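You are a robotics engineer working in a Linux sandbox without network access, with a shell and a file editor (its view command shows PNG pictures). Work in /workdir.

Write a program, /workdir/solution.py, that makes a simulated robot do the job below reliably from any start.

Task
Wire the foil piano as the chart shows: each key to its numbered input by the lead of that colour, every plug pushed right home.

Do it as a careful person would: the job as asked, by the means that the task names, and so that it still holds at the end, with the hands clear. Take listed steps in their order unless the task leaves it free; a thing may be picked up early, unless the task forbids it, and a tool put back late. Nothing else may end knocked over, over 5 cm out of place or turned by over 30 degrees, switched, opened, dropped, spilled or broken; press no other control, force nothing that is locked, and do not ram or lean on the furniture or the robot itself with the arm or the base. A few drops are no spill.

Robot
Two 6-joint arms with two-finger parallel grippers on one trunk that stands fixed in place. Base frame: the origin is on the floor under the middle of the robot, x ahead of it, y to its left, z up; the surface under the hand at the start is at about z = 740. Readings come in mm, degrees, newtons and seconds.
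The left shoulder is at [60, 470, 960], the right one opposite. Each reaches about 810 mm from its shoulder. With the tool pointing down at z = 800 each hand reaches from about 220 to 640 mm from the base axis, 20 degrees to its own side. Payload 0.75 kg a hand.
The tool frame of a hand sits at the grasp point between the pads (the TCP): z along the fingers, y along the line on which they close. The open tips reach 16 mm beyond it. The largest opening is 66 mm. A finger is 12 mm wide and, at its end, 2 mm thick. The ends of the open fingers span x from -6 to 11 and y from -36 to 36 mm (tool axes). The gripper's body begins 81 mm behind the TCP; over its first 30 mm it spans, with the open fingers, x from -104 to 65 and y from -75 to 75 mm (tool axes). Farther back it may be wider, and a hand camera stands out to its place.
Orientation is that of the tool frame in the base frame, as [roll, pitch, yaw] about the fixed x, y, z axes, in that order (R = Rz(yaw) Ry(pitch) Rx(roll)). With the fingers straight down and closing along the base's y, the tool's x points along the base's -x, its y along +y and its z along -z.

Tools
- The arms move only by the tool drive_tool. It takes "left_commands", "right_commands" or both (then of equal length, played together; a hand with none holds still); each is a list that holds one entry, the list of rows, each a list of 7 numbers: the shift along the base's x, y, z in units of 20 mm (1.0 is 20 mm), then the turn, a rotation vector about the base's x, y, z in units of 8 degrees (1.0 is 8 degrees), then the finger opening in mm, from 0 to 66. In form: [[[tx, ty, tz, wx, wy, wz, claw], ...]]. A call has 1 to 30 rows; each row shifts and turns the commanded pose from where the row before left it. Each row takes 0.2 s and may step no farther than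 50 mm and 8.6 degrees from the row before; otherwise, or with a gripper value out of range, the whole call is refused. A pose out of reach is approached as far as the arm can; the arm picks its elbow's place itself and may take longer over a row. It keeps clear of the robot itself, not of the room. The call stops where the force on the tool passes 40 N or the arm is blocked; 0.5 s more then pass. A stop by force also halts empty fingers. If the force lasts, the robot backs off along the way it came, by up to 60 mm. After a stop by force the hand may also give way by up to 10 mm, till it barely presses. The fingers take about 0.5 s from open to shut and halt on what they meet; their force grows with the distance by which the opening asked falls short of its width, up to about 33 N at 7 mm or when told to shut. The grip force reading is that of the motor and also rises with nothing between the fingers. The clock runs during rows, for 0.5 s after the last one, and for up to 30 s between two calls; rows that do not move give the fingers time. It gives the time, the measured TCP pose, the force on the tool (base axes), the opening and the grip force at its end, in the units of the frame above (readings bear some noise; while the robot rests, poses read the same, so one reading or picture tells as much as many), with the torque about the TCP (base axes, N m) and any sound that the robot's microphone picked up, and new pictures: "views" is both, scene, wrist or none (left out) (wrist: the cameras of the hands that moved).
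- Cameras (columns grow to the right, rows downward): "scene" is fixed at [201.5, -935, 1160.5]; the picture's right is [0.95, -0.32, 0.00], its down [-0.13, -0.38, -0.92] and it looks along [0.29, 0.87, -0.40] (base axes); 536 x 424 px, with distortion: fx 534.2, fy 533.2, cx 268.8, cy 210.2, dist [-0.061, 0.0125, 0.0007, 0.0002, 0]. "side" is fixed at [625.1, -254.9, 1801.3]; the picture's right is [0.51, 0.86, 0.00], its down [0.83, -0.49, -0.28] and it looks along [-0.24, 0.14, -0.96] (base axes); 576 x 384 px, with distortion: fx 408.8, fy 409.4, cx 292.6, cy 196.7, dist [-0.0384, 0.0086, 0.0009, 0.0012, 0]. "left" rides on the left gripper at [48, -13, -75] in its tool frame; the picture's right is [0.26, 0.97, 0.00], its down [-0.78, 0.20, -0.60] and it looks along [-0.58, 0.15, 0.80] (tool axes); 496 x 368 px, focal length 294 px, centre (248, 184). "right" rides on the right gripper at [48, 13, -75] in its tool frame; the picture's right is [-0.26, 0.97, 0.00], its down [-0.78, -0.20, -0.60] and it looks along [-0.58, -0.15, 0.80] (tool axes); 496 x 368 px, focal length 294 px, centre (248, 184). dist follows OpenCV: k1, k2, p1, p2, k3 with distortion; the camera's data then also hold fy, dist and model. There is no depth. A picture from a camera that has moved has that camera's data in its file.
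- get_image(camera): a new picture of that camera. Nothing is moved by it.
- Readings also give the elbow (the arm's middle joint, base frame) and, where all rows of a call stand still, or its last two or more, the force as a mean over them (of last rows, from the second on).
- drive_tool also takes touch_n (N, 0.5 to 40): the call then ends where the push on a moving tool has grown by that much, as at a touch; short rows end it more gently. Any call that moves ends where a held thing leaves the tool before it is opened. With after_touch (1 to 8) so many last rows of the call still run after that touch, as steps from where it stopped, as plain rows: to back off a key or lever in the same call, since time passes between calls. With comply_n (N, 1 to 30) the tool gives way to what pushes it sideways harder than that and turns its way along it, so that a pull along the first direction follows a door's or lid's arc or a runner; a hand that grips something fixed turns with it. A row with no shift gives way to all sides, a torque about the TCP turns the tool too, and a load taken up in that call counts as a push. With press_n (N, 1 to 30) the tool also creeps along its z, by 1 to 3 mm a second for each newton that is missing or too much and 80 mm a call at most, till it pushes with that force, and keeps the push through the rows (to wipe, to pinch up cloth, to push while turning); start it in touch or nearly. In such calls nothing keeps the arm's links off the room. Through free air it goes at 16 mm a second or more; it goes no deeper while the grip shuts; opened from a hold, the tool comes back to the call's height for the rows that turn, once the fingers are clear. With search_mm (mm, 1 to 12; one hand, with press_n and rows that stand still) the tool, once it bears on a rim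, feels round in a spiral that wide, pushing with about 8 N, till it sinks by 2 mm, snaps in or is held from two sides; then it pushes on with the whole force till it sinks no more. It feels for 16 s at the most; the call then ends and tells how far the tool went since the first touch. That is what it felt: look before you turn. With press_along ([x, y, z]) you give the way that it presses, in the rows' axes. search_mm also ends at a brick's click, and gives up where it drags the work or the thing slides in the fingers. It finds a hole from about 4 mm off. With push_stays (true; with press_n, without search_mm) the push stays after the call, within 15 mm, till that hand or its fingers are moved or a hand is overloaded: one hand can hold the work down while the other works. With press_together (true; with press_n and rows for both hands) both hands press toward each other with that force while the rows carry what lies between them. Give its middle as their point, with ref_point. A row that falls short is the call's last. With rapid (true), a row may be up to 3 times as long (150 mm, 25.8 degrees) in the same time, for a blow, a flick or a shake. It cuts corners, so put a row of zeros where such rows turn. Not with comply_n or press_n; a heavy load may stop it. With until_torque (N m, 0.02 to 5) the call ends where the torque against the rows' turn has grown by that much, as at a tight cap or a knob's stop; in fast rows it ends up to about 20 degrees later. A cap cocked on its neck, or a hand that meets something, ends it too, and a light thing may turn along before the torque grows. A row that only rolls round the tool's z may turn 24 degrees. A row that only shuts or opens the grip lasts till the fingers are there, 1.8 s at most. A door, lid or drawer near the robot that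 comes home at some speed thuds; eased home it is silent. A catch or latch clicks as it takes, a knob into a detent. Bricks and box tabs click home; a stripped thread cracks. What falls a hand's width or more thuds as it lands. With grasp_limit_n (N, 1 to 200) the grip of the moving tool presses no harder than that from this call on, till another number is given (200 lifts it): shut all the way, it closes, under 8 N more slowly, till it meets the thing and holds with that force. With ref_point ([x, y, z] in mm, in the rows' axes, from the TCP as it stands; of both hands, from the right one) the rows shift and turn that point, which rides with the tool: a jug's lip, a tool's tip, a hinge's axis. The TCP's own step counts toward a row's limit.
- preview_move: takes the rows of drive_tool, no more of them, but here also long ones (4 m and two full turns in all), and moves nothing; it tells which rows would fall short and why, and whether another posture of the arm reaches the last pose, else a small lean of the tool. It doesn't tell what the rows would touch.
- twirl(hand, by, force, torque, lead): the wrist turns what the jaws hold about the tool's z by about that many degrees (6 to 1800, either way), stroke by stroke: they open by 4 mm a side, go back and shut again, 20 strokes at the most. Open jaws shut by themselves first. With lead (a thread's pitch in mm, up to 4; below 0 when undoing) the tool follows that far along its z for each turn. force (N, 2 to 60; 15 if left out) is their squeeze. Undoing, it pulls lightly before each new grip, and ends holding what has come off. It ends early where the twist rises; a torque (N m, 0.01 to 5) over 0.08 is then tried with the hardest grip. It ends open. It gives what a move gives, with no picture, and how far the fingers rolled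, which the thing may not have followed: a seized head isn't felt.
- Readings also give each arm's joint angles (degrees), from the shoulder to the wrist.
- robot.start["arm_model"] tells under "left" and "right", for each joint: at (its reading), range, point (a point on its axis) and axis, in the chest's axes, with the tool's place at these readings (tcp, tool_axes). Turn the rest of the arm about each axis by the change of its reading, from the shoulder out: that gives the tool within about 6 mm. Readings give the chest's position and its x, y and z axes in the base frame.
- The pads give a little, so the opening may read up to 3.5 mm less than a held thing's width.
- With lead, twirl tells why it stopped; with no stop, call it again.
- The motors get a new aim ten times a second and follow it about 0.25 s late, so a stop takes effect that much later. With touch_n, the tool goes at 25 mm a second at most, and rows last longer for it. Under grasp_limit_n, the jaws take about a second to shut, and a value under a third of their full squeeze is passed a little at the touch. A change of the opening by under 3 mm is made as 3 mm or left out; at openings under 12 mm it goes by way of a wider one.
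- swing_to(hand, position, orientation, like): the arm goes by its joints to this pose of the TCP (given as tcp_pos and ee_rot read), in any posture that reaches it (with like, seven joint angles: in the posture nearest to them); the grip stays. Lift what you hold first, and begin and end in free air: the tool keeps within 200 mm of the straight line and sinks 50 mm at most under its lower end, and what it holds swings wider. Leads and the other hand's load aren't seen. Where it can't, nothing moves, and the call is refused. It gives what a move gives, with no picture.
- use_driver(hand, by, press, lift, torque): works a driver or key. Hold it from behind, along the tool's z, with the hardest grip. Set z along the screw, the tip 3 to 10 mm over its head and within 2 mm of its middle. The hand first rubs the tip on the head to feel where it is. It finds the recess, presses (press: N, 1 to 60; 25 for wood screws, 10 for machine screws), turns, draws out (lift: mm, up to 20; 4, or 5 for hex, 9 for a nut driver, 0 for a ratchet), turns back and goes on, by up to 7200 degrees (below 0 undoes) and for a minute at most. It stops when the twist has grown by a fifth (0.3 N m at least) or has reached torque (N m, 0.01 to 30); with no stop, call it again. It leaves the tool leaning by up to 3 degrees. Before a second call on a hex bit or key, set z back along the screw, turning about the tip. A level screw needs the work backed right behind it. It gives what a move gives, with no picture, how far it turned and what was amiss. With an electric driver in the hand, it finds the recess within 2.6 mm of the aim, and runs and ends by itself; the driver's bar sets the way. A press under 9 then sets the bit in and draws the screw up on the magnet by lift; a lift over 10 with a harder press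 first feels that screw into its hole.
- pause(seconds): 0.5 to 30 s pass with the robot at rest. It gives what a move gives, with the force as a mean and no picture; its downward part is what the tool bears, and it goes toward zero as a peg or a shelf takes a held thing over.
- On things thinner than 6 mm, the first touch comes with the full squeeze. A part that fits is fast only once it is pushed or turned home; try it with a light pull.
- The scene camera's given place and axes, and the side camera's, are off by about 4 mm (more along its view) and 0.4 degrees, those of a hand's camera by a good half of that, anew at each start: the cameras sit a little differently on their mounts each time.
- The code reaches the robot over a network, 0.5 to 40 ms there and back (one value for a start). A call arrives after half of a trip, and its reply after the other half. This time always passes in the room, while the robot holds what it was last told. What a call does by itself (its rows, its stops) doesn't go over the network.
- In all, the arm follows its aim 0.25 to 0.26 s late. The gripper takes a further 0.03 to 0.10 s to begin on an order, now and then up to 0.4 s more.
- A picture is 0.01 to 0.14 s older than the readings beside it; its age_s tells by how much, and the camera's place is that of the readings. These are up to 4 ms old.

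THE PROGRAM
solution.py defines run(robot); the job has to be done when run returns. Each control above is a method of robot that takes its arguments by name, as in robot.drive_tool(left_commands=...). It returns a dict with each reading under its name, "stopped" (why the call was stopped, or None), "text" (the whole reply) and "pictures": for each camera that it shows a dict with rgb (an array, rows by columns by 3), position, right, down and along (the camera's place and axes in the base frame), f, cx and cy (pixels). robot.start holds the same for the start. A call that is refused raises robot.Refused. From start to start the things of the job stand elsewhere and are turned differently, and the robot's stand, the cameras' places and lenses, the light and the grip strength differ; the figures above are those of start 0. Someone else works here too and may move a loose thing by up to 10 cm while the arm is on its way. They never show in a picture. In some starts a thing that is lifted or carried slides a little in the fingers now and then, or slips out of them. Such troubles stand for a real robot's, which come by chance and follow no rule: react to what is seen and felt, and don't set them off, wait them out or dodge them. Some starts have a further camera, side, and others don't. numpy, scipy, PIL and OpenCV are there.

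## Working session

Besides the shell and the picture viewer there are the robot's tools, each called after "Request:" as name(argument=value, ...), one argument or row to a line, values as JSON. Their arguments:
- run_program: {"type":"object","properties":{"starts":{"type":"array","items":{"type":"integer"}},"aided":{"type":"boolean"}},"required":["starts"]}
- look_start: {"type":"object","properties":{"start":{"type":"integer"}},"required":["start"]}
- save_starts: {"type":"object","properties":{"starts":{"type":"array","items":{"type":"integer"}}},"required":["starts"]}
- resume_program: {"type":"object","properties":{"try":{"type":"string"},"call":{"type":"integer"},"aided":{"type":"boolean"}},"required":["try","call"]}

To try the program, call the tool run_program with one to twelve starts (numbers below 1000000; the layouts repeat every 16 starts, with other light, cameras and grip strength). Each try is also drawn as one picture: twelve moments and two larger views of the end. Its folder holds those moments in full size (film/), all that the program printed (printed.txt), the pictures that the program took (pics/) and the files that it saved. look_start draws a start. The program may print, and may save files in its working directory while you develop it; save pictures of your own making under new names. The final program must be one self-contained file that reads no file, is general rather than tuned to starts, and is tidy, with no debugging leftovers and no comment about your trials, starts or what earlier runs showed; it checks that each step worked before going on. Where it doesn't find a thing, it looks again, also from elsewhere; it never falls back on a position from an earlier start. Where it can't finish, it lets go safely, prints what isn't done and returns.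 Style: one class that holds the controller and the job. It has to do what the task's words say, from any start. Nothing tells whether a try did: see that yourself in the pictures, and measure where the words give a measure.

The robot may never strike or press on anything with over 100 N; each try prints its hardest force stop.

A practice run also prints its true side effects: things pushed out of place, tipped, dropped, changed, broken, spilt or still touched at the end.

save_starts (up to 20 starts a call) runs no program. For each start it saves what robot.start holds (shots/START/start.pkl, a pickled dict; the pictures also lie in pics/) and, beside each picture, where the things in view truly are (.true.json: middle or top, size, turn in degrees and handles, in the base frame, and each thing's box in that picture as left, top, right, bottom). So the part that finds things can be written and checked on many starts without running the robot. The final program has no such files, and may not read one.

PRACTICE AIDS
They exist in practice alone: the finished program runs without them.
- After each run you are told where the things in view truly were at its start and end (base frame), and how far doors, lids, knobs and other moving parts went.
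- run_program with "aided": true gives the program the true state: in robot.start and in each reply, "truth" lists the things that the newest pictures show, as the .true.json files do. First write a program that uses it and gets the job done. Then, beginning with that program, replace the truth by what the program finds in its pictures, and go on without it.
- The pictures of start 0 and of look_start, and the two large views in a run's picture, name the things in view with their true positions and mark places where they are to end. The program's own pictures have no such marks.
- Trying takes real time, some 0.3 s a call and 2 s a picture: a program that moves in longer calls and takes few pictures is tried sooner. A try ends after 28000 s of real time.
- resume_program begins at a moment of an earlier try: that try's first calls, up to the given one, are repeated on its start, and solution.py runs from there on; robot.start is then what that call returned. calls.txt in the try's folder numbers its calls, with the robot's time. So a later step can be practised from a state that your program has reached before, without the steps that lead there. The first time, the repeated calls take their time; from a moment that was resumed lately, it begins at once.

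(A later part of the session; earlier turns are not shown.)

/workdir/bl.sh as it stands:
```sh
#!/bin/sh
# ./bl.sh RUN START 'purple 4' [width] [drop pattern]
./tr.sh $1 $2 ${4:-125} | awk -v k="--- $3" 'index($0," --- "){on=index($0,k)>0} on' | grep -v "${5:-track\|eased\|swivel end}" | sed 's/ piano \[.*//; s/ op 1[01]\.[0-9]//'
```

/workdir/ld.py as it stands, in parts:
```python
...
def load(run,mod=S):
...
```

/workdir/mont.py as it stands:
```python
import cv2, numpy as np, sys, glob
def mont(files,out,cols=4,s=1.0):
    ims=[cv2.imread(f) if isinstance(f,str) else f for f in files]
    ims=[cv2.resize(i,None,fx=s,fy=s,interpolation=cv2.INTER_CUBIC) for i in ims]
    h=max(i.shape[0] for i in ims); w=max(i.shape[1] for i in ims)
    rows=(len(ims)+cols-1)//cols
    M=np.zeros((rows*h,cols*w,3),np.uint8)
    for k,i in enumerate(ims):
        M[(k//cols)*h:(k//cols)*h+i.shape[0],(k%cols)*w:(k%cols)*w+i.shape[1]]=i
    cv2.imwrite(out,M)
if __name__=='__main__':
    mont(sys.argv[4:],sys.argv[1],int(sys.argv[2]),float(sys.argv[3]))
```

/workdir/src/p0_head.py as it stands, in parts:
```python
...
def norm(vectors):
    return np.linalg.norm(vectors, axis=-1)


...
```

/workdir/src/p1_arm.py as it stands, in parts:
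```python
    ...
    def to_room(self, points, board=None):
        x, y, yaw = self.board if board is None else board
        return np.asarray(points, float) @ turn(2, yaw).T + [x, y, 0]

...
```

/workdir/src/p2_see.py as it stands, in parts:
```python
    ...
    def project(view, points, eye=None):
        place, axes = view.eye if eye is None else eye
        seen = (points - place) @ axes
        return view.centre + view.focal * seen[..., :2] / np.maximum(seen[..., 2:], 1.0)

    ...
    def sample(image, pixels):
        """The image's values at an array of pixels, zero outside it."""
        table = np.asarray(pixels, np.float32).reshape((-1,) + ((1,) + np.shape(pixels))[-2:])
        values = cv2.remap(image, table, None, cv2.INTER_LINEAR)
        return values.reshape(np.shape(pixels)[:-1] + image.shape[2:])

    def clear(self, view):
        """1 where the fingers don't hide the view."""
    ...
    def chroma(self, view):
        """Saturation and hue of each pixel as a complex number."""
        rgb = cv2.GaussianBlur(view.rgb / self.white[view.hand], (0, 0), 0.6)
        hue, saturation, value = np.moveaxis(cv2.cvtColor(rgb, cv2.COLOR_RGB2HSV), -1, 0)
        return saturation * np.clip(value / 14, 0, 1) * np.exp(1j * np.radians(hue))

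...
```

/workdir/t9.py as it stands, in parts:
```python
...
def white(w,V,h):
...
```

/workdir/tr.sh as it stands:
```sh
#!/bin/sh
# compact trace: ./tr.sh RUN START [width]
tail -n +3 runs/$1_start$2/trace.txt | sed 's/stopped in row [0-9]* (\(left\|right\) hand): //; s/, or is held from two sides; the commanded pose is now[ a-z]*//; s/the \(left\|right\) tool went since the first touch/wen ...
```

```bash
cd /workdir && cat pv.py t30.py; python pv.py /tmp/a.png 3 1 019:200:20 019:200:21 019:200:23 019:200:25 019:200:30 019:200:35; ./bl.sh 019 192 'red C' 170 'push|track|lowered|searched' | head -70
```

```text
# pv.py out cols scale run:idx ...   montage of logged hand pictures
from ld import *
C={}; ims=[]
for a in sys.argv[4:]:
    r,s,i=a.split(':'); k='%s_start%s'%(r,s)
    if k not in C: C[k]=load(k)
    im=np.clip(C[k][1][int(i)].rgb[...,::-1]*1.3,0,255).astype(np.uint8); cv2.putText(im,a,(3,14),0,0.5,(0,255,255),1); ims.append(im)
mont(ims,sys.argv[1],int(sys.argv[2]),float(sys.argv[3]))
from ld import *
good={'red':(0,6),'yellow':(1,5),'green':(2,7),'blue':(3,9),'purple':(4,8)}
import re
for d in sorted(glob.glob('runs/01[78]_start*')):
    n=int(re.search(r'/(\d+) t\d+ chart',open(d+'/trace.txt').read())[1])
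    w,V=load(d[5:]); w.board=V[n].board
    out=[]
    for v in V[22:n+1]:
        r=[w.chart_in(v,a) for a in (0,15,-15,30,-30)]
        out.append(''.join('.' if x is None else '+' if x==good else 'X' for x in r))
    print(d[5:],' '.join(out))
349/68 t740 --- red C
355/70 t758 examined l q 1.00 at [4.4 324.1 744.9] yaw 165 slope 7 | err [-0.3 2.1 -0.8] tilt 97 true 90
362/70 t769 lowered by 3.6 raised -1.1 aside 0
364/70 t773 hoist [-98.8 224. 1120. ]
366/71 t777 picked l q 0.95 lean 98.4 mid [8.5 1.6 10.3] | err [-0.9 2.6 -0.5] tilt 68 true 59
373/71 t796 limit 3 aim 30 swivel end [-8.8 0.6 -5. ] (120, 40)
376/72 t799 swivelled l q 0.92 lean 54.7 mid [7.8 1.4 11.5] | err [3. 0.2 -0.2] tilt 25 true 29
382/72 t811 limit 3 aim 30 swivel end [-7.9 0.1 -3.3] (120, 40)
385/73 t815 swivelled l q 0.92 lean 52.8 mid [7.7 1.4 11.6] | err [3.1 0.2 -0.2] tilt 23 true 26
393/73 t831 limit 3 aim 30 swivel end [-7.8 -1.2 -2.9] (120, 40)
396/74 t833 swivelled l q 0.95 lean 52.1 mid [7.6 1.5 12. ] | err [3.1 -0.2 -0.3] tilt 22 true 26
396/74 t833 lay down left [-118.9 183.6 756.5] yaw -149.7 lean 52.1
408/75 t861 track [2, 3, 6, 7, 11, 12, 15, 16, 17, 18, 19] [0.1 0.7 -0. 0.1] res 0.4
413/77 t870 examined l q 1.00 at [-134. 184.5 745.7] yaw -149 slope 8 | err [-1. 0.4 0. ] tilt 98 true 90
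420/77 t882 lowered by 3.3 raised -0.3 aside 0
423/78 t885 picked l q 1.00 lean 99.7 mid [7.1 1.4 9.1] | err [-2.4 -1.1 2.4] tilt 100 true 90
434/78 t911 limit 3 aim 30 swivel end [-8.2 1.3 -4.9] (120, 40)
437/79 t914 swivelled l q 0.95 lean 52.5 mid [5.9 1.6 11.7] | err [2.1 -1.5 -1.4] tilt 23 true 26
446/79 t931 limit 3 aim 30 swivel end [-5.3 -0.2 -2.8] (120, 40)
449/80 t933 swivelled l q 0.95 lean 45.4 mid [6.2 1.5 12.4] | err [2.3 -1.7 -0.7] tilt 16 true 18
452/81 t943 track [6, 9, 16, 18, 19] [-0.1 -0.3 0.2 -0.2] res 0.3
454/82 t946 hover l q 1.00 lean 46.0 mid [6.1 1.7 13.7] yaw -15 | err [1.5 0.9 -1.5] tilt 1 true 3
454/82 t946 track [16, 18] [0.2 -0.1 0.2 -0. ] res 0.2
462/82 t957 lowered tip [-0.4 2.4 1.3] rot [0.3 0. 0.2] F [1.6 -2.5 -0.1]
471/82 t970 lowered tip [-0.1 -1.7 -0.7] rot [0.3 0.8 0.3] F [-3.6 3.5 -0.1]
472/82 t970 drive None ['went: [-4.4, 3.4, -0.4]']
472/82 t987 searched tip [-2.6 -0.9 -2.2] rot [0.1 -0.7 -0.1] F [-3.5 3.9 7.7]
472/82 t987 at l q 1.00 true-sock [-2.6 -0. 42.8] | err [-0.5 -0.1 -19.5] tilt 1 true 3
473/83 t987 engaged? [4.3 0.4 2.1] 48.7 1.0
475/84 t990 again l q 1.00 lean 47.6 mid [6.3 1.7 13.3] | err [1.4 1.3 -1.5] tilt 3 true 4
486/84 t1017 limit 3 aim 30 swivel end [-3.9 1.8 -2.5] (120, 40)
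489/85 t1019 again l q 0.95 lean 43.5 mid [7.4 1.5 13.1] | err [3.1 0.4 -0.4] tilt 14 true 17
492/86 t1029 track [2, 3, 6, 7, 9, 15, 16, 18, 19] [0.3 0.2 -0.3 -0.2] res 0.5
494/87 t1032 hover l q 0.95 lean 43.4 mid [7.4 1.6 14.4] yaw -26 | err [0.4 1. -2. ] tilt 0 true 3
494/87 t1032 track [0, 2, 9, 15, 18, 19] [-0.3 0.4 0. -0.1] res 0.8
503/87 t1046 lowered tip [2.5 -2.8 -1.8] rot [-0.2 -0.6 -0.4] F [-0.6 1.1 0.1]
504/87 t1046 drive None ['went: [-3.9, 2.0, 0.1]']
504/87 t1063 searched tip [1.4 -3.6 -2. ] rot [-0.8 -1.5 -0.6] F [-6.7 4.5 7.4]
504/87 t1063 at l q 0.95 true-sock [-2.6 -0. 41.8] | err [1.9 -3.3 -18.3] tilt 2 true 3
505/88 t1063 engaged? [-0.2 4.1 1.4] 44.9 1.0
507/89 t1067 again l q 0.95 lean 43.7 mid [7.4 1.7 14.2] | err [1.2 0.1 -1.3] tilt 0 true 3
509/90 t1070 track [6, 9, 16, 18, 19] [0.1 -0.4 0.1 -0.2] res 0.3
511/91 t1073 hover l q 1.00 lean 43.1 mid [7.8 1.5 13. ] yaw -16 | err [-0.2 0.8 -0.5] tilt 0 true 3
511/91 t1073 track [9, 16, 18] [-0.4 0.5 0.1 -0.2] res 0.5
520/91 t1086 lowered tip [-0.6 -1.1 0.5] rot [0.1 0.2 -0.3] F [-2.7 2.8 0.5]
521/91 t1086 drive None ['went: [-4.2, 3.2, -0.5]']
521/91 t1103 searched tip [-5. -1.1 -1.1] rot [-0.2 -0.4 -0.7] F [-2.7 3.3 6.7]
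521/91 t1103 at l q 1.00 true-sock [-3.7 -0.9 43.8] | err [-1.5 1.4 -19.4] tilt 0 true 3
522/92 t1103 engaged? [2.6 -0. 2.5] 47.3 1.0
523/92 t1106 lay down left [-71.8 203. 756.5] yaw 16.6 lean 47.3
532/93 t1130 track [2, 6, 7, 11, 12, 15, 16, 17, 18, 19] [0.1 -0. -0.3 0.1] res 0.4
537/95 t1141 examined l q 1.00 at [-65.2 208. 743.3] yaw 25 slope 0 | err [-1. -0.8 -2.7] tilt 90 true 90
543/95 t1151 lowered by 3.2 raised -2.7 aside 0
546/96 t1155 picked l q 1.00 lean 99.8 mid [7.9 1.2 9.1] | err [3.2 -1.7 1.8] tilt 100 true 90
552/96 t1169 limit 3 aim 30 swivel end [-7.9 0.6 -4.6] (120, 40)
555/97 t1172 swivelled l q 0.97 lean 55.4 mid [6.5 1.5 12.2] | err [2.6 -1.2 -0.3] tilt 25 true 28
561/97 t1184 limit 3 aim 30 swivel end [-7.5 -0.3 -3.3] (120, 40)
564/98 t1187 swivelled l q 0.95 lean 52.2 mid [6.4 1.6 12.9] | err [2.3 -1.6 -1.3] tilt 22 true 26
570/98 t1200 limit 3 aim 30 swivel end [-7.5 0.7 -3.6] (120, 40)
573/99 t1203 swivelled l q 0.97 lean 52.3 mid [6.4 1.6 12.8] | err [2.3 -2. -0.8] tilt 23 true 26
573/99 t1203 lay down left [-117.9 230. 756.5] yaw 179.8 lean 52.3
583/100 t1225 track [2, 6, 7, 11, 12, 15, 16, 17, 18, 19] [0.3 -0.1 -0. 0.2] res 0.4
588/102 t1234 examined l q 1.00 at [-127.4 232.1 745.1] yaw 171 slope 8 | err [-1. -0.2 -0.6] tilt 98 true 90
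592/102 t1242 lowered by 3.3 raised -0.9 aside 0
595/103 t1245 picked l q 0.97 lean 100.8 mid [6.4 1.2 9. ] | err [-2.1 0.5 2.5] tilt 101 true 91
603/103 t1266 limit 3 aim 30 swivel end [-8. 0.8 -5.5] (120, 40)
606/104 t1268 swivelled l q 0.95 lean 54.8 mid [5.2 1.5 11. ] | err [2.6 -1.1 -0.5] tilt 25 true 29
612/104 t1281 limit 3 aim 30 swivel end [-7.7 -1.6 -2.1] (120, 40)
615/105 t1284 swivelled l q 0.92 lean 53.6 mid [5. 1.6 11.5] | err [2. -1.5 -1.1] tilt 24 true 27
621/105 t1297 limit 3 aim 30 swivel end [-6.4 -2.7 0. ] (120, 40)
```

View /tmp/a.png

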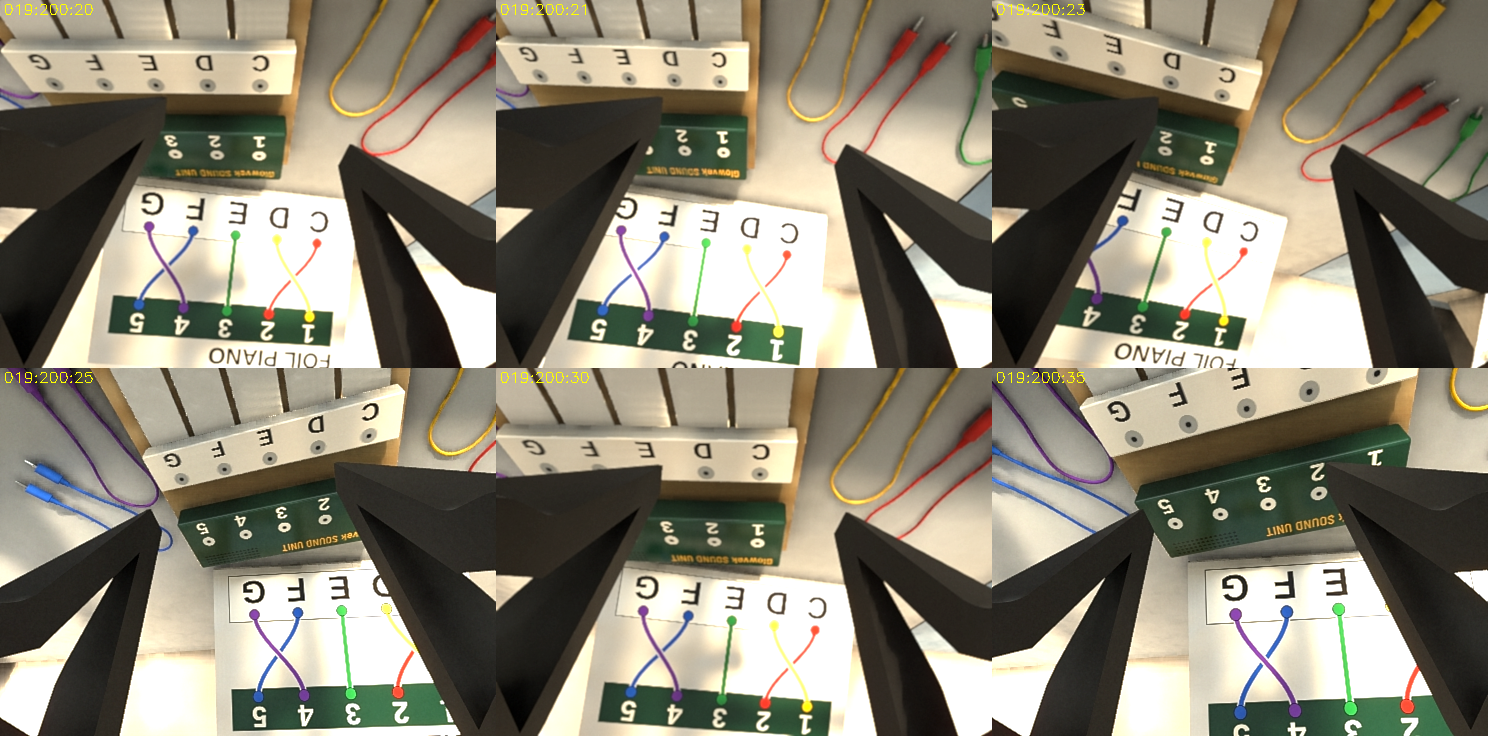

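```bash
cd /workdir && cat ld.py; cat > t50.py <<'E'
from ld import *
w,V=load('019_start200'); 
ims=[]
for n in (20,21,30):
    v=V[n]; w.board=v.board
    heights, lefts = np.arange(770.0, 1010, 1.5), np.arange(330.0, -330, -1.5)
    plane = np.stack(np.meshgrid(0.0, lefts, heights, indexing="ij"), -1)[0].transpose(1, 0, 2)
    pixels = w.project(v, w.to_room(plane + [240, 0, 0]))
    rgb=w.sample(v.rgb,pixels)
    ch=w.chroma(v)*w.clear(v); ch=w.sample(np.dstack([ch.real,ch.imag]),pixels)@[1,1j]
    hsv=np.dstack([np.angle(ch,True)%360/2,np.clip(abs(ch)*400,0,255),255*(abs(ch)>0.27)*0.4+150]).astype(np.uint8)
    ims+=[rgb[::-1,:,::-1],cv2.cvtColor(hsv,cv2.COLOR_HSV2BGR)[::-1]]
    print(w.white[v.hand])
    if n==20:
        for r in range(0,len(heights),8):
            c=ch[r,150:330]; k=[i for i in range(1,len(c)-1) if abs(c[i])>0.12 and abs(c[i])>=abs(c[max(0,i-4):i+5]).max()]
            print(r,[(i+150,int(np.angle(c[i],True)),round(float(abs(c[i])),2)) for i in k][:8])
mont([np.ascontiguousarray(i) for i in ims],'/tmp/a.png',2,1.6)
E
python t50.py
```

```text
import pickle,numpy as np,glob,sys,importlib,types,cv2,json
sys.path.insert(0,'/workdir')
import solution as S
from types import SimpleNamespace as NS
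from mont import mont
np.set_printoptions(precision=1,suppress=True,linewidth=200)
def load(run,mod=S):
    d=glob.glob('/workdir/runs/%s*'%run)[0] if not run.startswith('/') else run
    d=('/workdir/runs/'+run) if glob.glob('/workdir/runs/'+run) else d
    st,L=pickle.load(open(d+'/log.pkl','rb'))
    w=mod.PianoWirer.__new__(mod.PianoWirer); w.sightings=[]; w.lying={}; w.labels={}; w.say=lambda *a:None; w.__dict__.update(st)
    V=[NS(**v) for v in L]
    fs=sorted((f for f in glob.glob(d+'/pics/*.png') if not f.split('/')[-1].startswith('000_') and ('left' in f or 'right' in f)),key=lambda f:int(f.split('/')[-1].split('_')[0]))
    for i,v in enumerate(V):
        v.eye=w.eye_in_room(v.hand,v.joints)
        if v.rgb is None: v.file=fs[i]; v.rgb=cv2.imread(fs[i])[...,::-1].copy()
        v.gray=cv2.cvtColor(v.rgb,cv2.COLOR_RGB2GRAY).astype(np.float32)
    return w,V
def over(w,v,eye,middle,pin,img=None,k=4,half=75,col=(0,255,0)):
    px,nr,wt=w.edges(NS(view=v,eye=eye),middle,pin); c=w.project(v,middle,eye).astype(int)
    im=np.clip(v.rgb[...,::-1]*1.6,0,255).astype(np.uint8) if img is None else cv2.cvtColor(np.uint8(img*255),cv2.COLOR_GRAY2BGR)
    M=np.array([[k,0,-k*(c[0]-half)],[0,k,-k*(c[1]-half)]],float)
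    o=cv2.warpAffine(im,M,(2*half*k,2*half*k),flags=cv2.INTER_CUBIC)
    for p in px[wt>0]: cv2.circle(o,tuple(np.int32(np.round(M@[*p,1]))),1,col,-1)
    return o
[1.1 1.  0.9]
0 [(157, -138, 0.23), (182, -142, 0.15), (214, -142, 0.13)]
8 [(159, -138, 0.23), (174, -140, 0.18), (180, -139, 0.17), (213, -143, 0.13)]
16 [(157, -138, 0.23), (174, -140, 0.21)]
24 [(156, -138, 0.23), (163, -138, 0.23), (179, -139, 0.2), (272, -98, 0.34), (297, -144, 0.12)]
32 [(165, -138, 0.23), (177, 140, 0.43), (223, -137, 0.8), (271, -93, 0.65), (298, -145, 0.13)]
40 [(163, -138, 0.23), (177, 134, 0.59), (224, -134, 0.59), (300, -143, 0.12)]
48 [(178, 129, 0.35), (264, -93, 0.48)]
56 [(178, 126, 0.38), (231, -133, 0.6), (258, -92, 0.48)]
64 [(178, 128, 0.37), (237, -133, 0.58), (252, -91, 0.48)]
72 [(178, 129, 0.37), (244, -94, 0.5)]
80 [(179, 132, 0.38), (237, -95, 0.49), (250, -133, 0.57)]
88 [(172, -141, 0.12), (179, 137, 0.38), (197, -143, 0.13), (231, -93, 0.5), (256, -134, 0.58)]
96 [(179, 130, 0.37), (204, -142, 0.12), (225, -94, 0.5), (260, -134, 0.57)]
104 [(180, 128, 0.36), (204, -161, 0.16), (221, -97, 0.49), (231, 137, 0.18), (244, 140, 0.26), (263, -136, 0.66)]
112 [(153, 151, 0.44), (163, 154, 0.44), (180, 138, 0.69), (221, -96, 0.65), (236, 158, 0.42), (275, 162, 0.4)]
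120 [(152, 153, 0.42), (192, 162, 0.4), (210, 167, 0.38), (234, 158, 0.42), (239, 155, 0.43), (244, 156, 0.43), (251, 157, 0.43), (261, 109, 0.13)]
128 [(152, 156, 0.39), (190, 166, 0.37), (201, 164, 0.38), (212, 165, 0.38), (233, 159, 0.43), (239, 156, 0.44), (251, 158, 0.44), (274, 163, 0.42)]
136 []
144 [(151, -150, 0.12)]
152 [(153, -142, 0.19), (164, -144, 0.18), (172, -148, 0.16), (179, -152, 0.13)]
[1.1 1.  0.9]
[1.1 1.  0.9]
```

View /tmp/a.png

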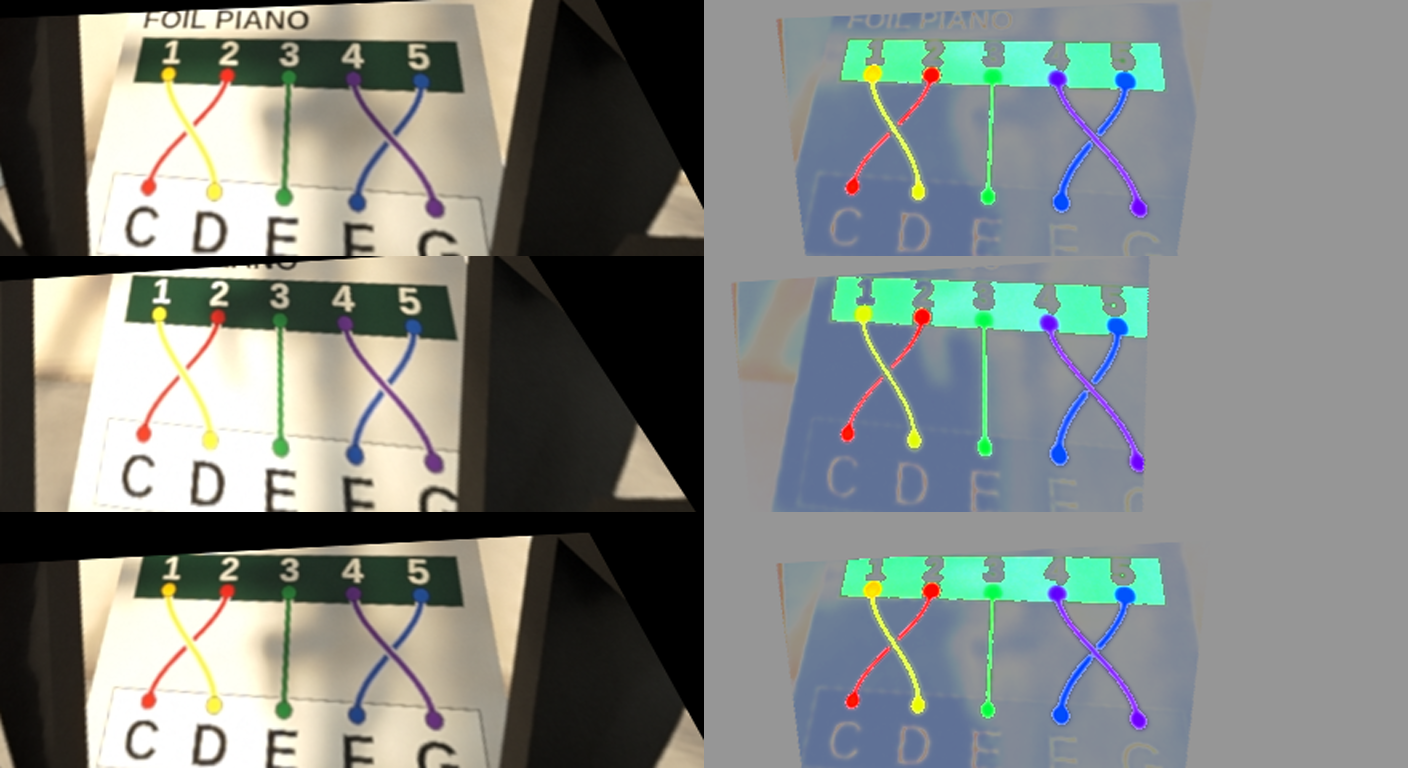

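```bash
cd /workdir && ./bl.sh 019 205 'yellow D' 150 'push|track|lowered by| at ' | head -48; ./bl.sh 019 202 'red 2' 150 'track|lowered by| at ' | head -70
```

```text
174/48 t338 --- yellow D
181/50 t358 examined l q 1.00 at [-118.2 279.1 744.7] yaw -164 slope 1 | err [2.8 0.7 -1.3] tilt 91 true 90
188/50 t369 lowered by 1.6 raised -1.3 aside 0
190/50 t372 hoist [-98.7 205.5 1120. ]
192/51 t377 picked l q 0.95 lean 91.5 mid [7.7 0.3 9.7] | err [1.6 0. -0. ] tilt 77 true 75
199/51 t397 limit 3 aim 30 swivel end [-3.2 1. -2.8] (120, 0)
202/52 t399 swivelled l q 0.97 lean 35.1 mid [7.4 0.2 8.7] | err [4.3 -0.3 0.8] tilt 5 true 6
205/53 t410 track [0, 1, 2, 3, 7, 9, 10, 15, 17, 18, 19] [-0.4 -0.1 0.1 0.1] res 0.4
207/54 t412 hover l q 1.00 lean 36.0 mid [7. 0.3 10.1] yaw -9 | err [0.1 0.5 -0.3] tilt 1 true 1
207/54 t412 track [0, 1, 2, 17] [0.4 0.1 0. -0.1] res 0.8
216/54 t425 lowered tip [1.7 -0.6 -0.9] rot [0.1 -0.5 -0. ] F [-1.9 1.4 1.2]
217/54 t425 drive it sank and bears again['went: [-0.9, -0.3, -6.8]']
217/54 t432 searched tip [0.3 -0. -8.4] rot [0.2 -0.8 -0.4] F [-0.7 0.2 0.8]
217/54 t432 at l q 1.00 true-sock [0.1 2.8 36.8] | err [-0.1 -2.9 -19.7] tilt 1 true 1
218/55 t432 engaged? [10. -0.7 6.3] 59.2 0.9
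220/56 t435 again l q 0.97 lean 37.8 mid [6.6 0.4 11.1] | err [1. 0.4 -0.9] tilt 2 true 2
222/57 t438 track [0, 1, 5, 7, 9, 15, 17, 18, 19] [-0.5 -0.3 -0. 0.1] res 0.2
224/58 t441 hover l q 0.97 lean 37.6 mid [6.7 0.4 10.9] yaw -9 | err [1. 0.3 -0.7] tilt 0 true 1
224/58 t441 track [0, 1, 2, 9, 15, 17] [0.1 0.3 -0. -0. ] res 0.6
233/58 t453 lowered tip [0.5 0.5 -3.7] rot [0.6 0.2 0. ] F [1.1 -1.2 0.4]
234/58 t453 drive it sank and bears again['went: [0.4, -0.9, -4.6]']
234/58 t463 searched tip [0.8 0.4 -9.6] rot [1.8 1. 0.2] F [-2.7 -0.7 4.1]
234/58 t463 at l q 0.97 true-sock [-5.9 1.7 41.8] | err [7.1 -2.3 -26. ] tilt 2 true 1
235/59 t463 engaged? [7.9 -0.8 7.5] 55.4 0.9
237/60 t466 again l q 0.97 lean 38.3 mid [6.6 0.4 10.8] | err [1.2 0.5 -1.3] tilt 3 true 3
239/61 t469 track [0, 1, 5, 7, 9, 15, 17, 18, 19] [-0.1 -0.4 0.1 -0.1] res 0.2
241/62 t472 hover l q 1.00 lean 38.2 mid [6.6 0.4 11. ] yaw -9 | err [0.7 0.5 -0.8] tilt 1 true 1
241/62 t472 track [0, 1, 9, 15, 17] [0. 0.3 -0. -0. ] res 0.1
250/62 t485 lowered tip [0.7 0.2 -4.8] rot [-0. -0.6 -0. ] F [-0.1 0.4 1.3]
251/62 t485 drive it sank and bears again['went: [0.9, -0.5, -5.4]']
251/62 t495 searched tip [1. 0.1 -9.9] rot [0.3 0.5 0.2] F [-1.3 1.2 3. ]
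251/62 t495 at l q 1.00 true-sock [-2.9 2.8 43.8] | err [4.2 -3. -28.2] tilt 1 true 1
252/63 t495 engaged? [7.2 -0.7 8. ] 54.2 0.9
253/63 t498 lay down left [-12. 206.2 756.5] yaw -9.7 lean 54.2
264/64 t527 track [0, 1, 2, 3, 5, 6, 7, 10, 11, 12, 13, 14, 15, 16, 17, 18] [0.3 0.1 0. 0. ] res 0.3
269/66 t539 examined l q 1.00 at [-6.1 204.8 744.8] yaw -25 slope 1 | err [1.3 0.1 -1.2] tilt 91 true 90
273/66 t547 lowered by 1.4 raised -1.2 aside 0
276/67 t550 picked l q 0.97 lean 97.2 mid [8.2 0.2 8.2] | err [4.3 -1.4 0.8] tilt 96 true 89
282/67 t567 limit 3 aim 30 swivel end [-1.8 -1.4 -3.1] (120, 0)
285/68 t570 swivelled l q 0.97 lean 34.2 mid [7.5 0.1 9. ] | err [4.4 0.9 0.8] tilt 4 true 4
288/69 t581 track [1, 2, 3, 5, 9, 15, 17, 18, 19] [-0.1 0. 0. -0.1] res 0.2
290/70 t583 hover l q 1.00 lean 36.4 mid [6.6 0.5 11.5] yaw -19 | err [0.6 0.3 -1.1] tilt 3 true 1
290/70 t583 track [1, 2, 3, 15, 18, 19] [-0.1 -0. 0. -0.1] res 0.3
299/70 t596 lowered tip [0.7 -0.1 -2.1] rot [-0.1 -0.5 -0.2] F [-0.9 0.1 3.1]
300/70 t596 drive it sank and bears again['went: [-0.9, 1.3, -7.1]']
300/70 t604 searched tip [1.1 -0.1 -9. ] rot [-1.1 -2.6 -0.4] F [-1.1 0.8 3. ]
300/70 t604 at l q 1.00 true-sock [-2.9 1.8 38.8] | err [3. -1.4 -22.3] tilt 3 true 1
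301/71 t604 engaged? [8.4 -2.5 7. ] 55.9 1.0
440/90 t890 --- red 2
445/92 t901 examined l q 0.95 at [-51. 167.7 752.6] yaw 83 slope 11 | err [-0.4 0.3 3. ] tilt 101 true 70
451/92 t910 lowered by 1.6 raised 6.6 aside 0
453/92 t914 hoist [-92.5 150.3 1060. ]
455/93 t917 picked l q 1.00 lean 69.2 mid [6.2 1.3 10.3] | err [1.3 -1.4 0.3] tilt 53 true 55
461/93 t931 limit 3 aim 38 swivel end [-5.9 0.5 -3.7] (120, 0)
464/94 t934 swivelled l q 1.00 lean 46.1 mid [6.8 1. 7.6] | err [2.8 -2.3 2.4] tilt 16 true 20
466/95 t941 track [7, 19] [-0.4 0.1 -0.2 0.1] res 0.3
468/96 t943 hover l q 0.95 lean 48.0 mid [6. 1.2 10.3] yaw -80 | err [1. -0.2 0. ] tilt 2 true 4
470/97 t946 again l q 0.95 lean 49.6 mid [6. 1.2 10.1] | err [0.9 0.3 0.3] tilt 4 true 4
477/97 t963 limit 3 aim 38 swivel end [-4.6 1.8 -2.9] (120, 0)
480/98 t965 again l q 1.00 lean 44.5 mid [6.5 1. 8.1] | err [1.6 -2.9 1.9] tilt 14 true 17
482/99 t972 track [6, 7, 13, 18] [0.1 -0.3 -0.1 0.2] res 0.1
484/100 t975 hover l q 0.97 lean 44.5 mid [6.2 1.2 9.9] yaw -80 | err [0.7 0.1 0.1] tilt 0 true 3
484/100 t975 track [17] [-0.1 0.8 0.1 0.1] res 0.0
493/100 t988 lowered tip [-0. 4.3 -0. ] rot [-0.2 0.1 0.4] F [-2.3 0.1 1.8]
502/100 t1000 lowered tip [1.2 1.2 -0.1] rot [-0.3 0.2 -0. ] F [-0.6 -0.6 2.1]
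503/100 t1000 drive None ['went: [0.0, -5.2, -5.0]']
503/100 t1018 searched tip [9.5 0.8 -5.1] rot [-0.3 -1.5 -2.4] F [-10.9 -4.5 7.9]
503/100 t1018 at l q 0.97 true-sock [1. 0.7 40. ] | err [1.4 -9.3 -19.6] tilt 2 true 3
504/101 t1018 engaged? [-4.5 7.6 4.9] 46.3 0.8
506/102 t1021 again l q 0.89 lean 71.0 mid [6.7 1. 9.1] | err [1. -0.2 -0.1] tilt 27 true 19
513/102 t1039 limit 3 aim 38 swivel end [-6.4 -0.5 -4.2] (120, 0)
516/103 t1042 again l q 0.97 lean 47.7 mid [6.4 1.1 7.9] | err [1.7 -3.8 1.8] tilt 18 true 21
516/103 t1042 lay down left [-117.9 180.6 756.5] yaw -175.1 lean 47.7
525/104 t1064 track [2, 6, 7, 11, 12, 13, 15, 16, 17, 19] [0. -0.7 0.1 0.1] res 0.3
532/107 t1075 examined l q 1.00 at [-124.8 182.3 750.2] yaw 160 slope -7 | err [-0.6 -0.7 -0.1] tilt 83 true 71
535/107 t1081 lowered by 2.2 raised 4.2 aside 0
537/107 t1084 hoist [-92.5 150.3 1060. ]
539/108 t1090 picked l q 1.00 lean 71.4 mid [5.7 1.4 6.9] | err [0.8 -1.7 -1. ] tilt 56 true 56
545/108 t1105 limit 3 aim 38 swivel end [-4.4 1.3 -3.3] (120, 0)
548/109 t1107 swivelled l q 1.00 lean 38.2 mid [6.9 1.2 4.2] | err [1.1 -3.2 1.6] tilt 8 true 9
551/110 t1117 track [6, 7, 18, 19] [0.2 0.5 0.1 0.1] res 0.2
553/111 t1119 hover l q 1.00 lean 37.8 mid [6.7 1.3 5.5] yaw -50 | err [0.9 -1. -0.6] tilt 0 true 1
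553/111 t1119 track [6, 18, 19] [0.1 -0. 0. 0.1] res 0.1
561/111 t1130 lowered tip [2.8 1.7 -0.8] rot [0.2 -0.7 0. ] F [-2.5 0.9 0.9]
567/111 t1138 lowered tip [0.9 -1.8 -0.5] rot [-0.3 -0.5 -0.1] F [-3.1 1.3 -0.4]
573/111 t1147 lowered tip [2.3 0.2 -2.9] rot [-0.1 -0.7 0. ] F [-1.5 -0.2 -0.1]
574/111 t1147 drive None ['went: [-1.3, 1.4, -6.1]']
574/111 t1165 searched tip [2.3 0. -9.5] rot [-0.1 -1.8 0. ] F [-0.9 1.5 2.6]
574/111 t1165 at l q 1.00 true-sock [-1.7 2.2 41. ] | err [2.7 -3.3 -25. ] tilt 2 true 1
575/112 t1165 engaged? [-0.2 0.1 9. ] 44.5 0.9
576/112 t1167 push8,0,0 tip [1.9 0. -9.6] rot [-0.4 0.2 0.2] F [-6.3 2.2 6.3]
577/112 t1169 push13,0,0 tip [1.8 -0.1 -10.3] rot [-0. 0.1 0. ] F [-1.3 0.3 13.7]
578/112 t1170 push16,0,0 tip [1.9 -0. -10.6] rot [0.2 0. -0.2] F [-3.3 0.2 16.8]
579/112 t1172 push17,3,0 tip [1.6 -0.4 -10.6] rot [-0.2 3. 0.2] F [-8.4 1.9 17.4]
580/112 t1174 push17,-3,0 tip [2.7 -0.1 -12.8] rot [0.4 -3.1 0.1] F [3.1 0.5 16.1]
581/112 t1175 push17,0,2 tip [1.8 0.2 -13. ] rot [2. -0. 0.4] F [-7.1 1.3 17. ]
582/112 t1177 push17,0,-2 tip [2.2 -0.7 -13.3] rot [-1.9 0.2 -0.8] F [-4.4 0.3 19.4]
583/112 t1179 push18,6,0 tip [-0.1 -0.7 -13.2] rot [-0.9 5.7 0. ] F [-1.9 -0.2 18.2]
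584/112 t1181 push18,-6,0 tip [4.2 -0. -13.9] rot [0.7 -6.1 0.4] F [4. -0.7 15.7]
585/112 t1182 push20,0,0 tip [2.8 -0.4 -14.3] rot [-0. -0.1 0.1] F [-10.4 1.7 20.6]
586/112 t1184 push20,3,3 tip [1.2 0.4 -14.4] rot [2.3 3.8 0. ] F [-8.7 1.1 20.6]
587/112 t1186 push20,3,-3 tip [1.9 -1.2 -14.8] rot [-2.1 2.8 -0.7] F [-6.4 0.4 23.4]
588/112 t1187 push20,-3,-3 tip [3.1 -1.1 -13.7] rot [-2.2 -3.2 -0.7] F [3.2 -0.5 18.7]
589/112 t1189 push20,-3,3 tip [3.6 -0.2 -14.2] rot [1.7 -3.3 1.3] F [-5.1 1.1 17.2]
592/113 t1193 engaged? [-0.2 0.2 11.9] 43.8 1.0
595/114 t1196 track [18] [-0.1 0.1 -0. 0. ] res 0.0
595/114 t1196 SEATED red 2 [-0.1 -0.1 14. ] tilt 1
608/115 t1215 regripped l q 0.92 lean 29.7 mid [3.3 1. 12.2] | err [-0.2 -0.9 0.6] tilt 1 true 1
608/115 t1215 engaged? [0.4 0.5 10.9] 29.7 0.9
609/115 t1217 push8,0,0 tip [0.1 -0.4 -11. ] rot [-0.1 0.2 -0.2] F [-5.8 0.6 10.4]
610/115 t1217 drive None ['heard: snap']
610/115 t1219 push13,0,0 tip [0.4 -1. -12.4] rot [-0.1 0.1 0.1] F [-4. 1.7 13.2]
611/115 t1221 push15,0,0 tip [0.5 -1. -12.5] rot [-0.1 0.2 0.1] F [-3.2 0.3 16.3]
612/115 t1222 push19,0,0 tip [0.7 -1.2 -12.6] rot [-0. -0.5 -0.1] F [-1.7 0.6 18.3]
613/115 t1224 push19,2,0 tip [0.4 -0.9 -14. ] rot [-0.2 0.4 -0. ] F [5.3 -0.3 15.7]
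614/115 t1226 push19,-2,0 tip [2. -0.7 -14.5] rot [0.1 -1.8 0.2] F [-3.6 0.2 20.3]
615/115 t1227 push19,0,2 tip [1.8 -0.4 -14.2] rot [1.8 -0.4 0.1] F [-1.2 0.4 17.9]
616/115 t1229 push19,0,-2 tip [1.9 -1.3 -14.4] rot [-1.3 -0. -0.5] F [-4.4 1. 20.2]
```

```bash
cd /workdir && cat > t51.py <<'E'
import pickle,glob,re,numpy as np,sys
np.set_printoptions(precision=1,suppress=True,linewidth=200)
R=[]
for d in sorted(sum((glob.glob('runs/%s_start*'%r) for r in sys.argv[1:]),[])):
    raw={r[0]:r for r in pickle.load(open(d+'/raw.pkl','rb'))}
    L=open(d+'/trace.txt').read().split('\n')
    for i,l in enumerate(L):
        if ' searched ' in l:
            c=int(l.split('/')[0]); r=raw[c]; p=raw[c-1]; h=r[1]
            a,b=np.array(p[3]['tcp_pos']),np.array(r[3]['tcp_pos']); sh=np.array([60,470 if h=='left' else -470])
            rad=a[:2]-sh; far=np.linalg.norm(rad); rad/=far; dv=b-a
            tip=[float(x) for x in re.search(r'tip\s+\[(.*?)\]',l)[1].split()]
            low=[x for x in L[i-3:i] if ' lowered tip' in x][-1]; t0=[float(x) for x in re.search(r'tip\s+\[(.*?)\]',low)[1].split()]
            ok=tip[2]<-6 and np.hypot(*tip[:2])<5
            R.append((far,h[0],ok,dv[:2]@rad,dv[:2]@[-rad[1],rad[0]],dv[2],np.hypot(*t0[:2]),t0[2],r[3]['joint angles'][3],d[5:],c))
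R.sort()
for lo,hi in ((0,450),(450,520),(520,580),(580,640),(640,900)):
    S=[r for r in R if lo<=r[0]<hi]; print(lo,hi,len(S),'ok',sum(r[2] for r in S))
for r in R:
    if not r[2]: print('%.0f %s %d rad %.1f tan %.1f dz %.1f | off %.1f z %.1f elbow %.0f %s %d'%r)
E
python t51.py 019; python pv.py /tmp/a.png 3 1 019:205:54 019:205:55 019:205:59 019:202:101 019:202:112 019:192:83
```

```text
0 450 0 ok 0
450 520 6 ok 6
520 580 4 ok 4
580 640 10 ok 8
640 900 20 ok 15
591 r 0 rad 8.1 tan 0.1 dz -5.0 | off 4.9 z -3.0 elbow 84 019_start192 1029
608 l 0 rad -4.9 tan -5.6 dz -4.0 | off 1.1 z -2.1 elbow 68 019_start205 441
644 r 0 rad 2.5 tan -1.1 dz -6.1 | off 1.5 z -3.7 elbow 65 019_start192 897
676 l 0 rad -3.7 tan -3.6 dz -1.7 | off 1.3 z 0.5 elbow 51 019_start192 521
677 l 0 rad -3.2 tan -2.5 dz -1.7 | off 1.7 z -0.7 elbow 53 019_start192 472
677 l 0 rad -1.3 tan -1.7 dz -0.4 | off 3.8 z -1.8 elbow 59 019_start192 504
699 l 0 rad 6.3 tan -2.9 dz -5.4 | off 1.7 z -0.1 elbow 46 019_start202 503
```

View /tmp/a.png

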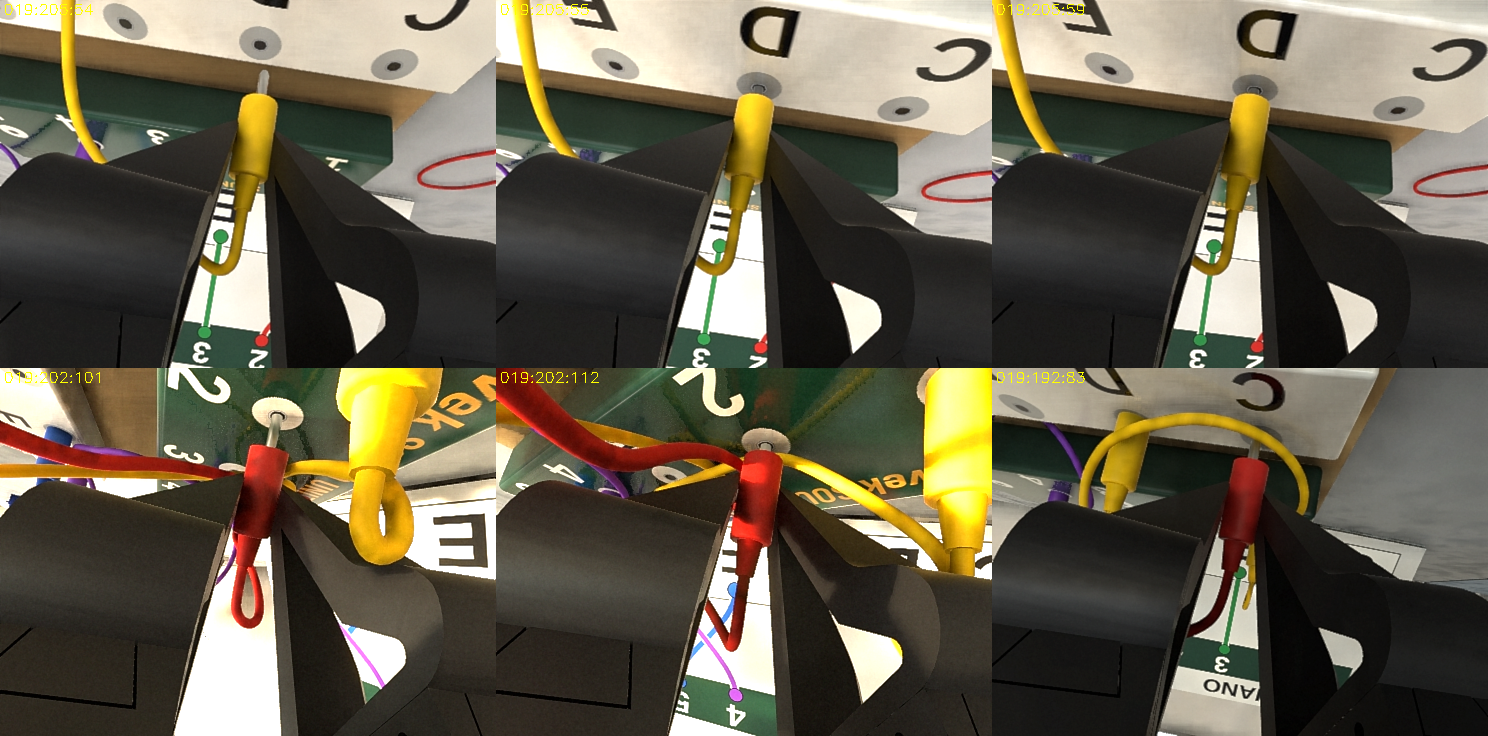

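```bash
cd /workdir && D='push|track| at [lr] q|limit'; ./bl.sh 019 196 'green 3' 140 "$D" | head -24; ./bl.sh 019 192 'yellow 1' 140 "$D" | head -22;  ./bl.sh 019 192 'blue 5' 140 "$D" | head -24; ./bl.sh 019 205 'red C' 140 "$D" | head -14
```

```text
607/111 t1185 --- green 3
613/113 t1205 examined l q 1.00 at [-38.7 206.7 746. ] yaw 122 slope -10 | err [0. 0.8 -0.3] tilt 80 true 90
620/113 t1216 lowered by 3.1 raised 0.0 aside 0
622/113 t1220 lay down left [-36.1 225.5 756.1] yaw 76.0 lean 79.7
634/115 t1244 examined l q 1.00 at [-36.8 235.6 744.1] yaw 117 slope 1 | err [1. -0.1 -1.9] tilt 91 true 90
641/115 t1255 lowered by 2.8 raised -1.9 aside 0
643/115 t1258 lay down left [-93.9 202.4 755.6] yaw 112.3 lean 90.8
655/117 t1279 examined l q 1.00 at [-90.6 208.8 745.1] yaw 135 slope 8 | err [-0.3 0.9 -0.6] tilt 98 true 90
659/117 t1286 lowered by 2.5 raised -0.9 aside 0
661/117 t1290 lay down left [-108.8 98.8 774.8] yaw 134.7 lean 97.7
678/119 t1326 examined r q 1.00 at [-114.1 102.4 766.1] yaw 156 slope 1 | err [1.6 0.1 -3.9] tilt 91 true 87
686/119 t1338 lowered by 4.9 raised 2.1 aside 0
688/119 t1341 hoist [-75. 0. 1060.]
691/120 t1350 picked r q 1.00 lean 90.5 mid [6.2 1.3 9.4] | err [0.1 -1.5 -0.6] tilt 89 true 87
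697/120 t1363 limit 3 aim 30 swivel end [-2.5 0.8 -0.9] (0, 0)
700/121 t1366 swivelled r q 0.97 lean 32.8 mid [6.9 1.6 6. ] | err [3.3 -1.6 -0.5] tilt 2 true 3
703/122 t1376 track [7, 17, 18, 19] [-0.6 -1.4 0.2 -0.1] res 0.3
705/123 t1378 hover r q 1.00 lean 35.4 mid [5.5 1.1 9.5] yaw 7 | err [1. -0.8 -2.2] tilt 3 true 1
705/123 t1378 track [7] [0.3 0.1 0. -0. ] res 0.0
715/123 t1393 lowered tip [0.9 -0.1 -6.5] rot [0.1 -0. 0.2] F [-0. -0.6 2.6]
715/123 t1393 at r q 1.00 true-sock [1. -0.8 42. ] | err [-0.1 0.8 -23. ] tilt 0 true 1
716/124 t1393 engaged? [0.9 -0.2 6.6] 38.4 1.0
717/124 t1395 push8,0,0 tip [0.3 -0.3 -5.7] rot [-0.3 0.5 0.2] F [1.4 2.1 5. ]
718/124 t1397 push13,0,0 tip [-0.2 -0.1 -9.7] rot [0. 0.2 -0.1] F [3.4 2.5 14.5]
122/35 t264 --- yellow 1
129/37 t285 examined l q 1.00 at [-100.6 239.2 744. ] yaw 127 slope 2 | err [-1.4 1. -1.9] tilt 92 true 90
134/37 t293 lowered by 3.1 raised -2.0 aside 0
136/37 t297 lay down left [-93.9 227.6 755.9] yaw 115.0 lean 92.0
158/41 t356 examined l q 1.00 at [-96. 236.4 742.8] yaw 114 slope 1 | err [-1.1 0.9 -3.2] tilt 91 true 90
165/41 t367 lowered by 2.8 raised -3.2 aside 0
167/41 t371 lay down left [-123.1 177.8 755.6] yaw 131.2 lean 90.7
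183/43 t408 examined r q 1.00 at [-124.1 186.9 745.8] yaw 130 slope -12 | err [0.5 -0.8 -2.6] tilt 78 true 82
190/43 t419 lowered by 2.7 raised -0.2 aside 0
192/43 t423 hoist [-75. 80. 1060.]
195/44 t433 picked r q 1.00 lean 83.1 mid [8.6 -0.6 9.4] | err [2.2 2.8 -0.4] tilt 97 true 96
201/44 t448 limit 3 aim 30 swivel end [-1. 2.3 -1. ] (80, 0)
204/45 t451 swivelled r q 0.97 lean 29.5 mid [8.2 -0.5 8.7] | err [3.3 1.5 0.6] tilt 1 true 1
207/46 t459 track [5, 6, 15] [-0. -0.6 0.2 0.2] res 0.3
209/47 t462 hover r q 0.89 lean 34.5 mid [8.1 -0.8 11.3] yaw 34 | err [1.8 0.1 -2.6] tilt 5 true 4
209/47 t462 track [5] [-0.3 -0.1 0. 0. ] res 0.0
215/47 t471 lowered tip [1.1 -1. -5.6] rot [0.4 -0.1 -0.2] F [0.3 -0.7 -0.1]
215/47 t471 at r q 0.89 true-sock [-4.1 0.6 41. ] | err [5.6 -1. -21.1] tilt 0 true 4
216/48 t471 engaged? [-1.1 0.3 5.9] 35.8 1.0
217/48 t474 push8,0,0 tip [-1.6 -1.3 -5.9] rot [0.2 0.9 -0. ] F [1.1 0.2 5.7]
218/48 t475 push13,0,0 tip [-1.1 -1.2 -9. ] rot [-0.1 0. 0.2] F [1.7 -0.3 14.9]
219/48 t477 push16,0,0 tip [-1. -1.2 -9.1] rot [0. 0. -0.1] F [-0.4 0. 13.9]
992/164 t1982 --- blue 5
997/166 t1994 examined r q 1.00 at [-40. -192.6 749.7] yaw -82 slope 5 | err [0.9 0.2 0.9] tilt 95 true 74
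1001/166 t2001 lowered by 0.9 raised 3.7 aside 0
1003/166 t2005 hoist [-75. -100. 1060.]
1005/167 t2010 picked r q 0.89 lean 72.0 mid [8.7 -0.7 5. ] | err [3.5 2.5 -0.6] tilt 70 true 75
1011/167 t2023 limit 3 aim 30 swivel end [-3. -1.9 -2. ] (-100, 0)
1014/168 t2026 swivelled r q 1.00 lean 29.0 mid [8.3 -0.8 5.9] | err [2. 2.7 -0.7] tilt 2 true 5
1017/169 t2035 track [7, 9, 18, 19] [-0.4 -0.5 0. 0.3] res 0.6
1019/170 t2038 hover r q 0.87 lean 32.3 mid [9. -0.8 6.3] yaw 4 | err [1.5 1.3 -2.7] tilt 4 true 3
1019/170 t2038 track [9] [-0.4 0.2 -0. 0. ] res 0.0
1028/170 t2051 lowered tip [4.9 -0.3 -3. ] rot [0.1 -1.2 -0.1] F [-0.9 0.3 1.6]
1029/170 t2051 drive None ['went: [4.9, 2.7, -4.9]']
1029/170 t2069 searched tip [13.7 1.8 -8.1] rot [0.4 -2.6 -0.1] F [2.2 0.4 6.5]
1029/170 t2069 at r q 0.87 true-sock [-4.3 -2.5 42. ] | err [16.6 5.1 -24.7] tilt 3 true 3
1030/171 t2069 engaged? [-26. -6.3 2.5] 0.8 0.9
1032/172 t2072 again r q 0.78 lean 1.0 mid [9.4 -0.8 5. ] | err [2.7 0.7 -2.7] tilt 32 true 33
1032/172 t2072 lay down right [-123.5 -223.1 756.5] yaw -102.3 lean 1.0
1042/173 t2095 track [2, 9, 14, 17, 18, 19] [0.5 0.2 -0. -0.1] res 0.3
404/88 t786 --- red C
409/90 t797 examined l q 1.00 at [20.2 319.8 745.5] yaw 155 slope 7 | err [-2.6 0.7 -0.3] tilt 97 true 90
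412/90 t803 lowered by 1.7 raised -0.5 aside 0
414/90 t806 hoist [-96.7 229.8 1120. ]
416/91 t810 picked l q 0.95 lean 93.3 mid [6.2 0.2 9.5] | err [-1.9 0.7 0.6] tilt 78 true 76
427/91 t833 limit 3 aim 30 swivel end [-2. 1. -1.5] (120, 0)
430/92 t836 swivelled l q 1.00 lean 30.2 mid [7.6 0. 4.8] | err [3.5 -1.1 1. ] tilt 1 true 1
433/93 t847 track [0, 2, 6, 7, 10, 17, 18] [-0.4 -0.2 -0. 0.1] res 0.2
435/94 t849 hover l q 1.00 lean 40.0 mid [5.6 0.7 9. ] yaw 0 | err [0.1 0.6 -1.7] tilt 10 true 1
435/94 t849 track [0, 7, 16, 17] [-0.1 0.2 -0.1 -0. ] res 0.3
440/94 t857 lowered tip [1. -0.5 -2.1] rot [-0.1 -0.1 -0.2] F [-0.3 1.2 0.9]
441/94 t857 drive None ['went: [-7.7, 0.2, -4.2]']
441/94 t875 searched tip [-6.3 -1. -6.3] rot [-0.2 -0.6 -0.2] F [2.2 -3. 4.2]
441/94 t875 at l q 1.00 true-sock [1. 2. 39.8] | err [-7.6 -2.9 -20.6] tilt 1 true 1
```

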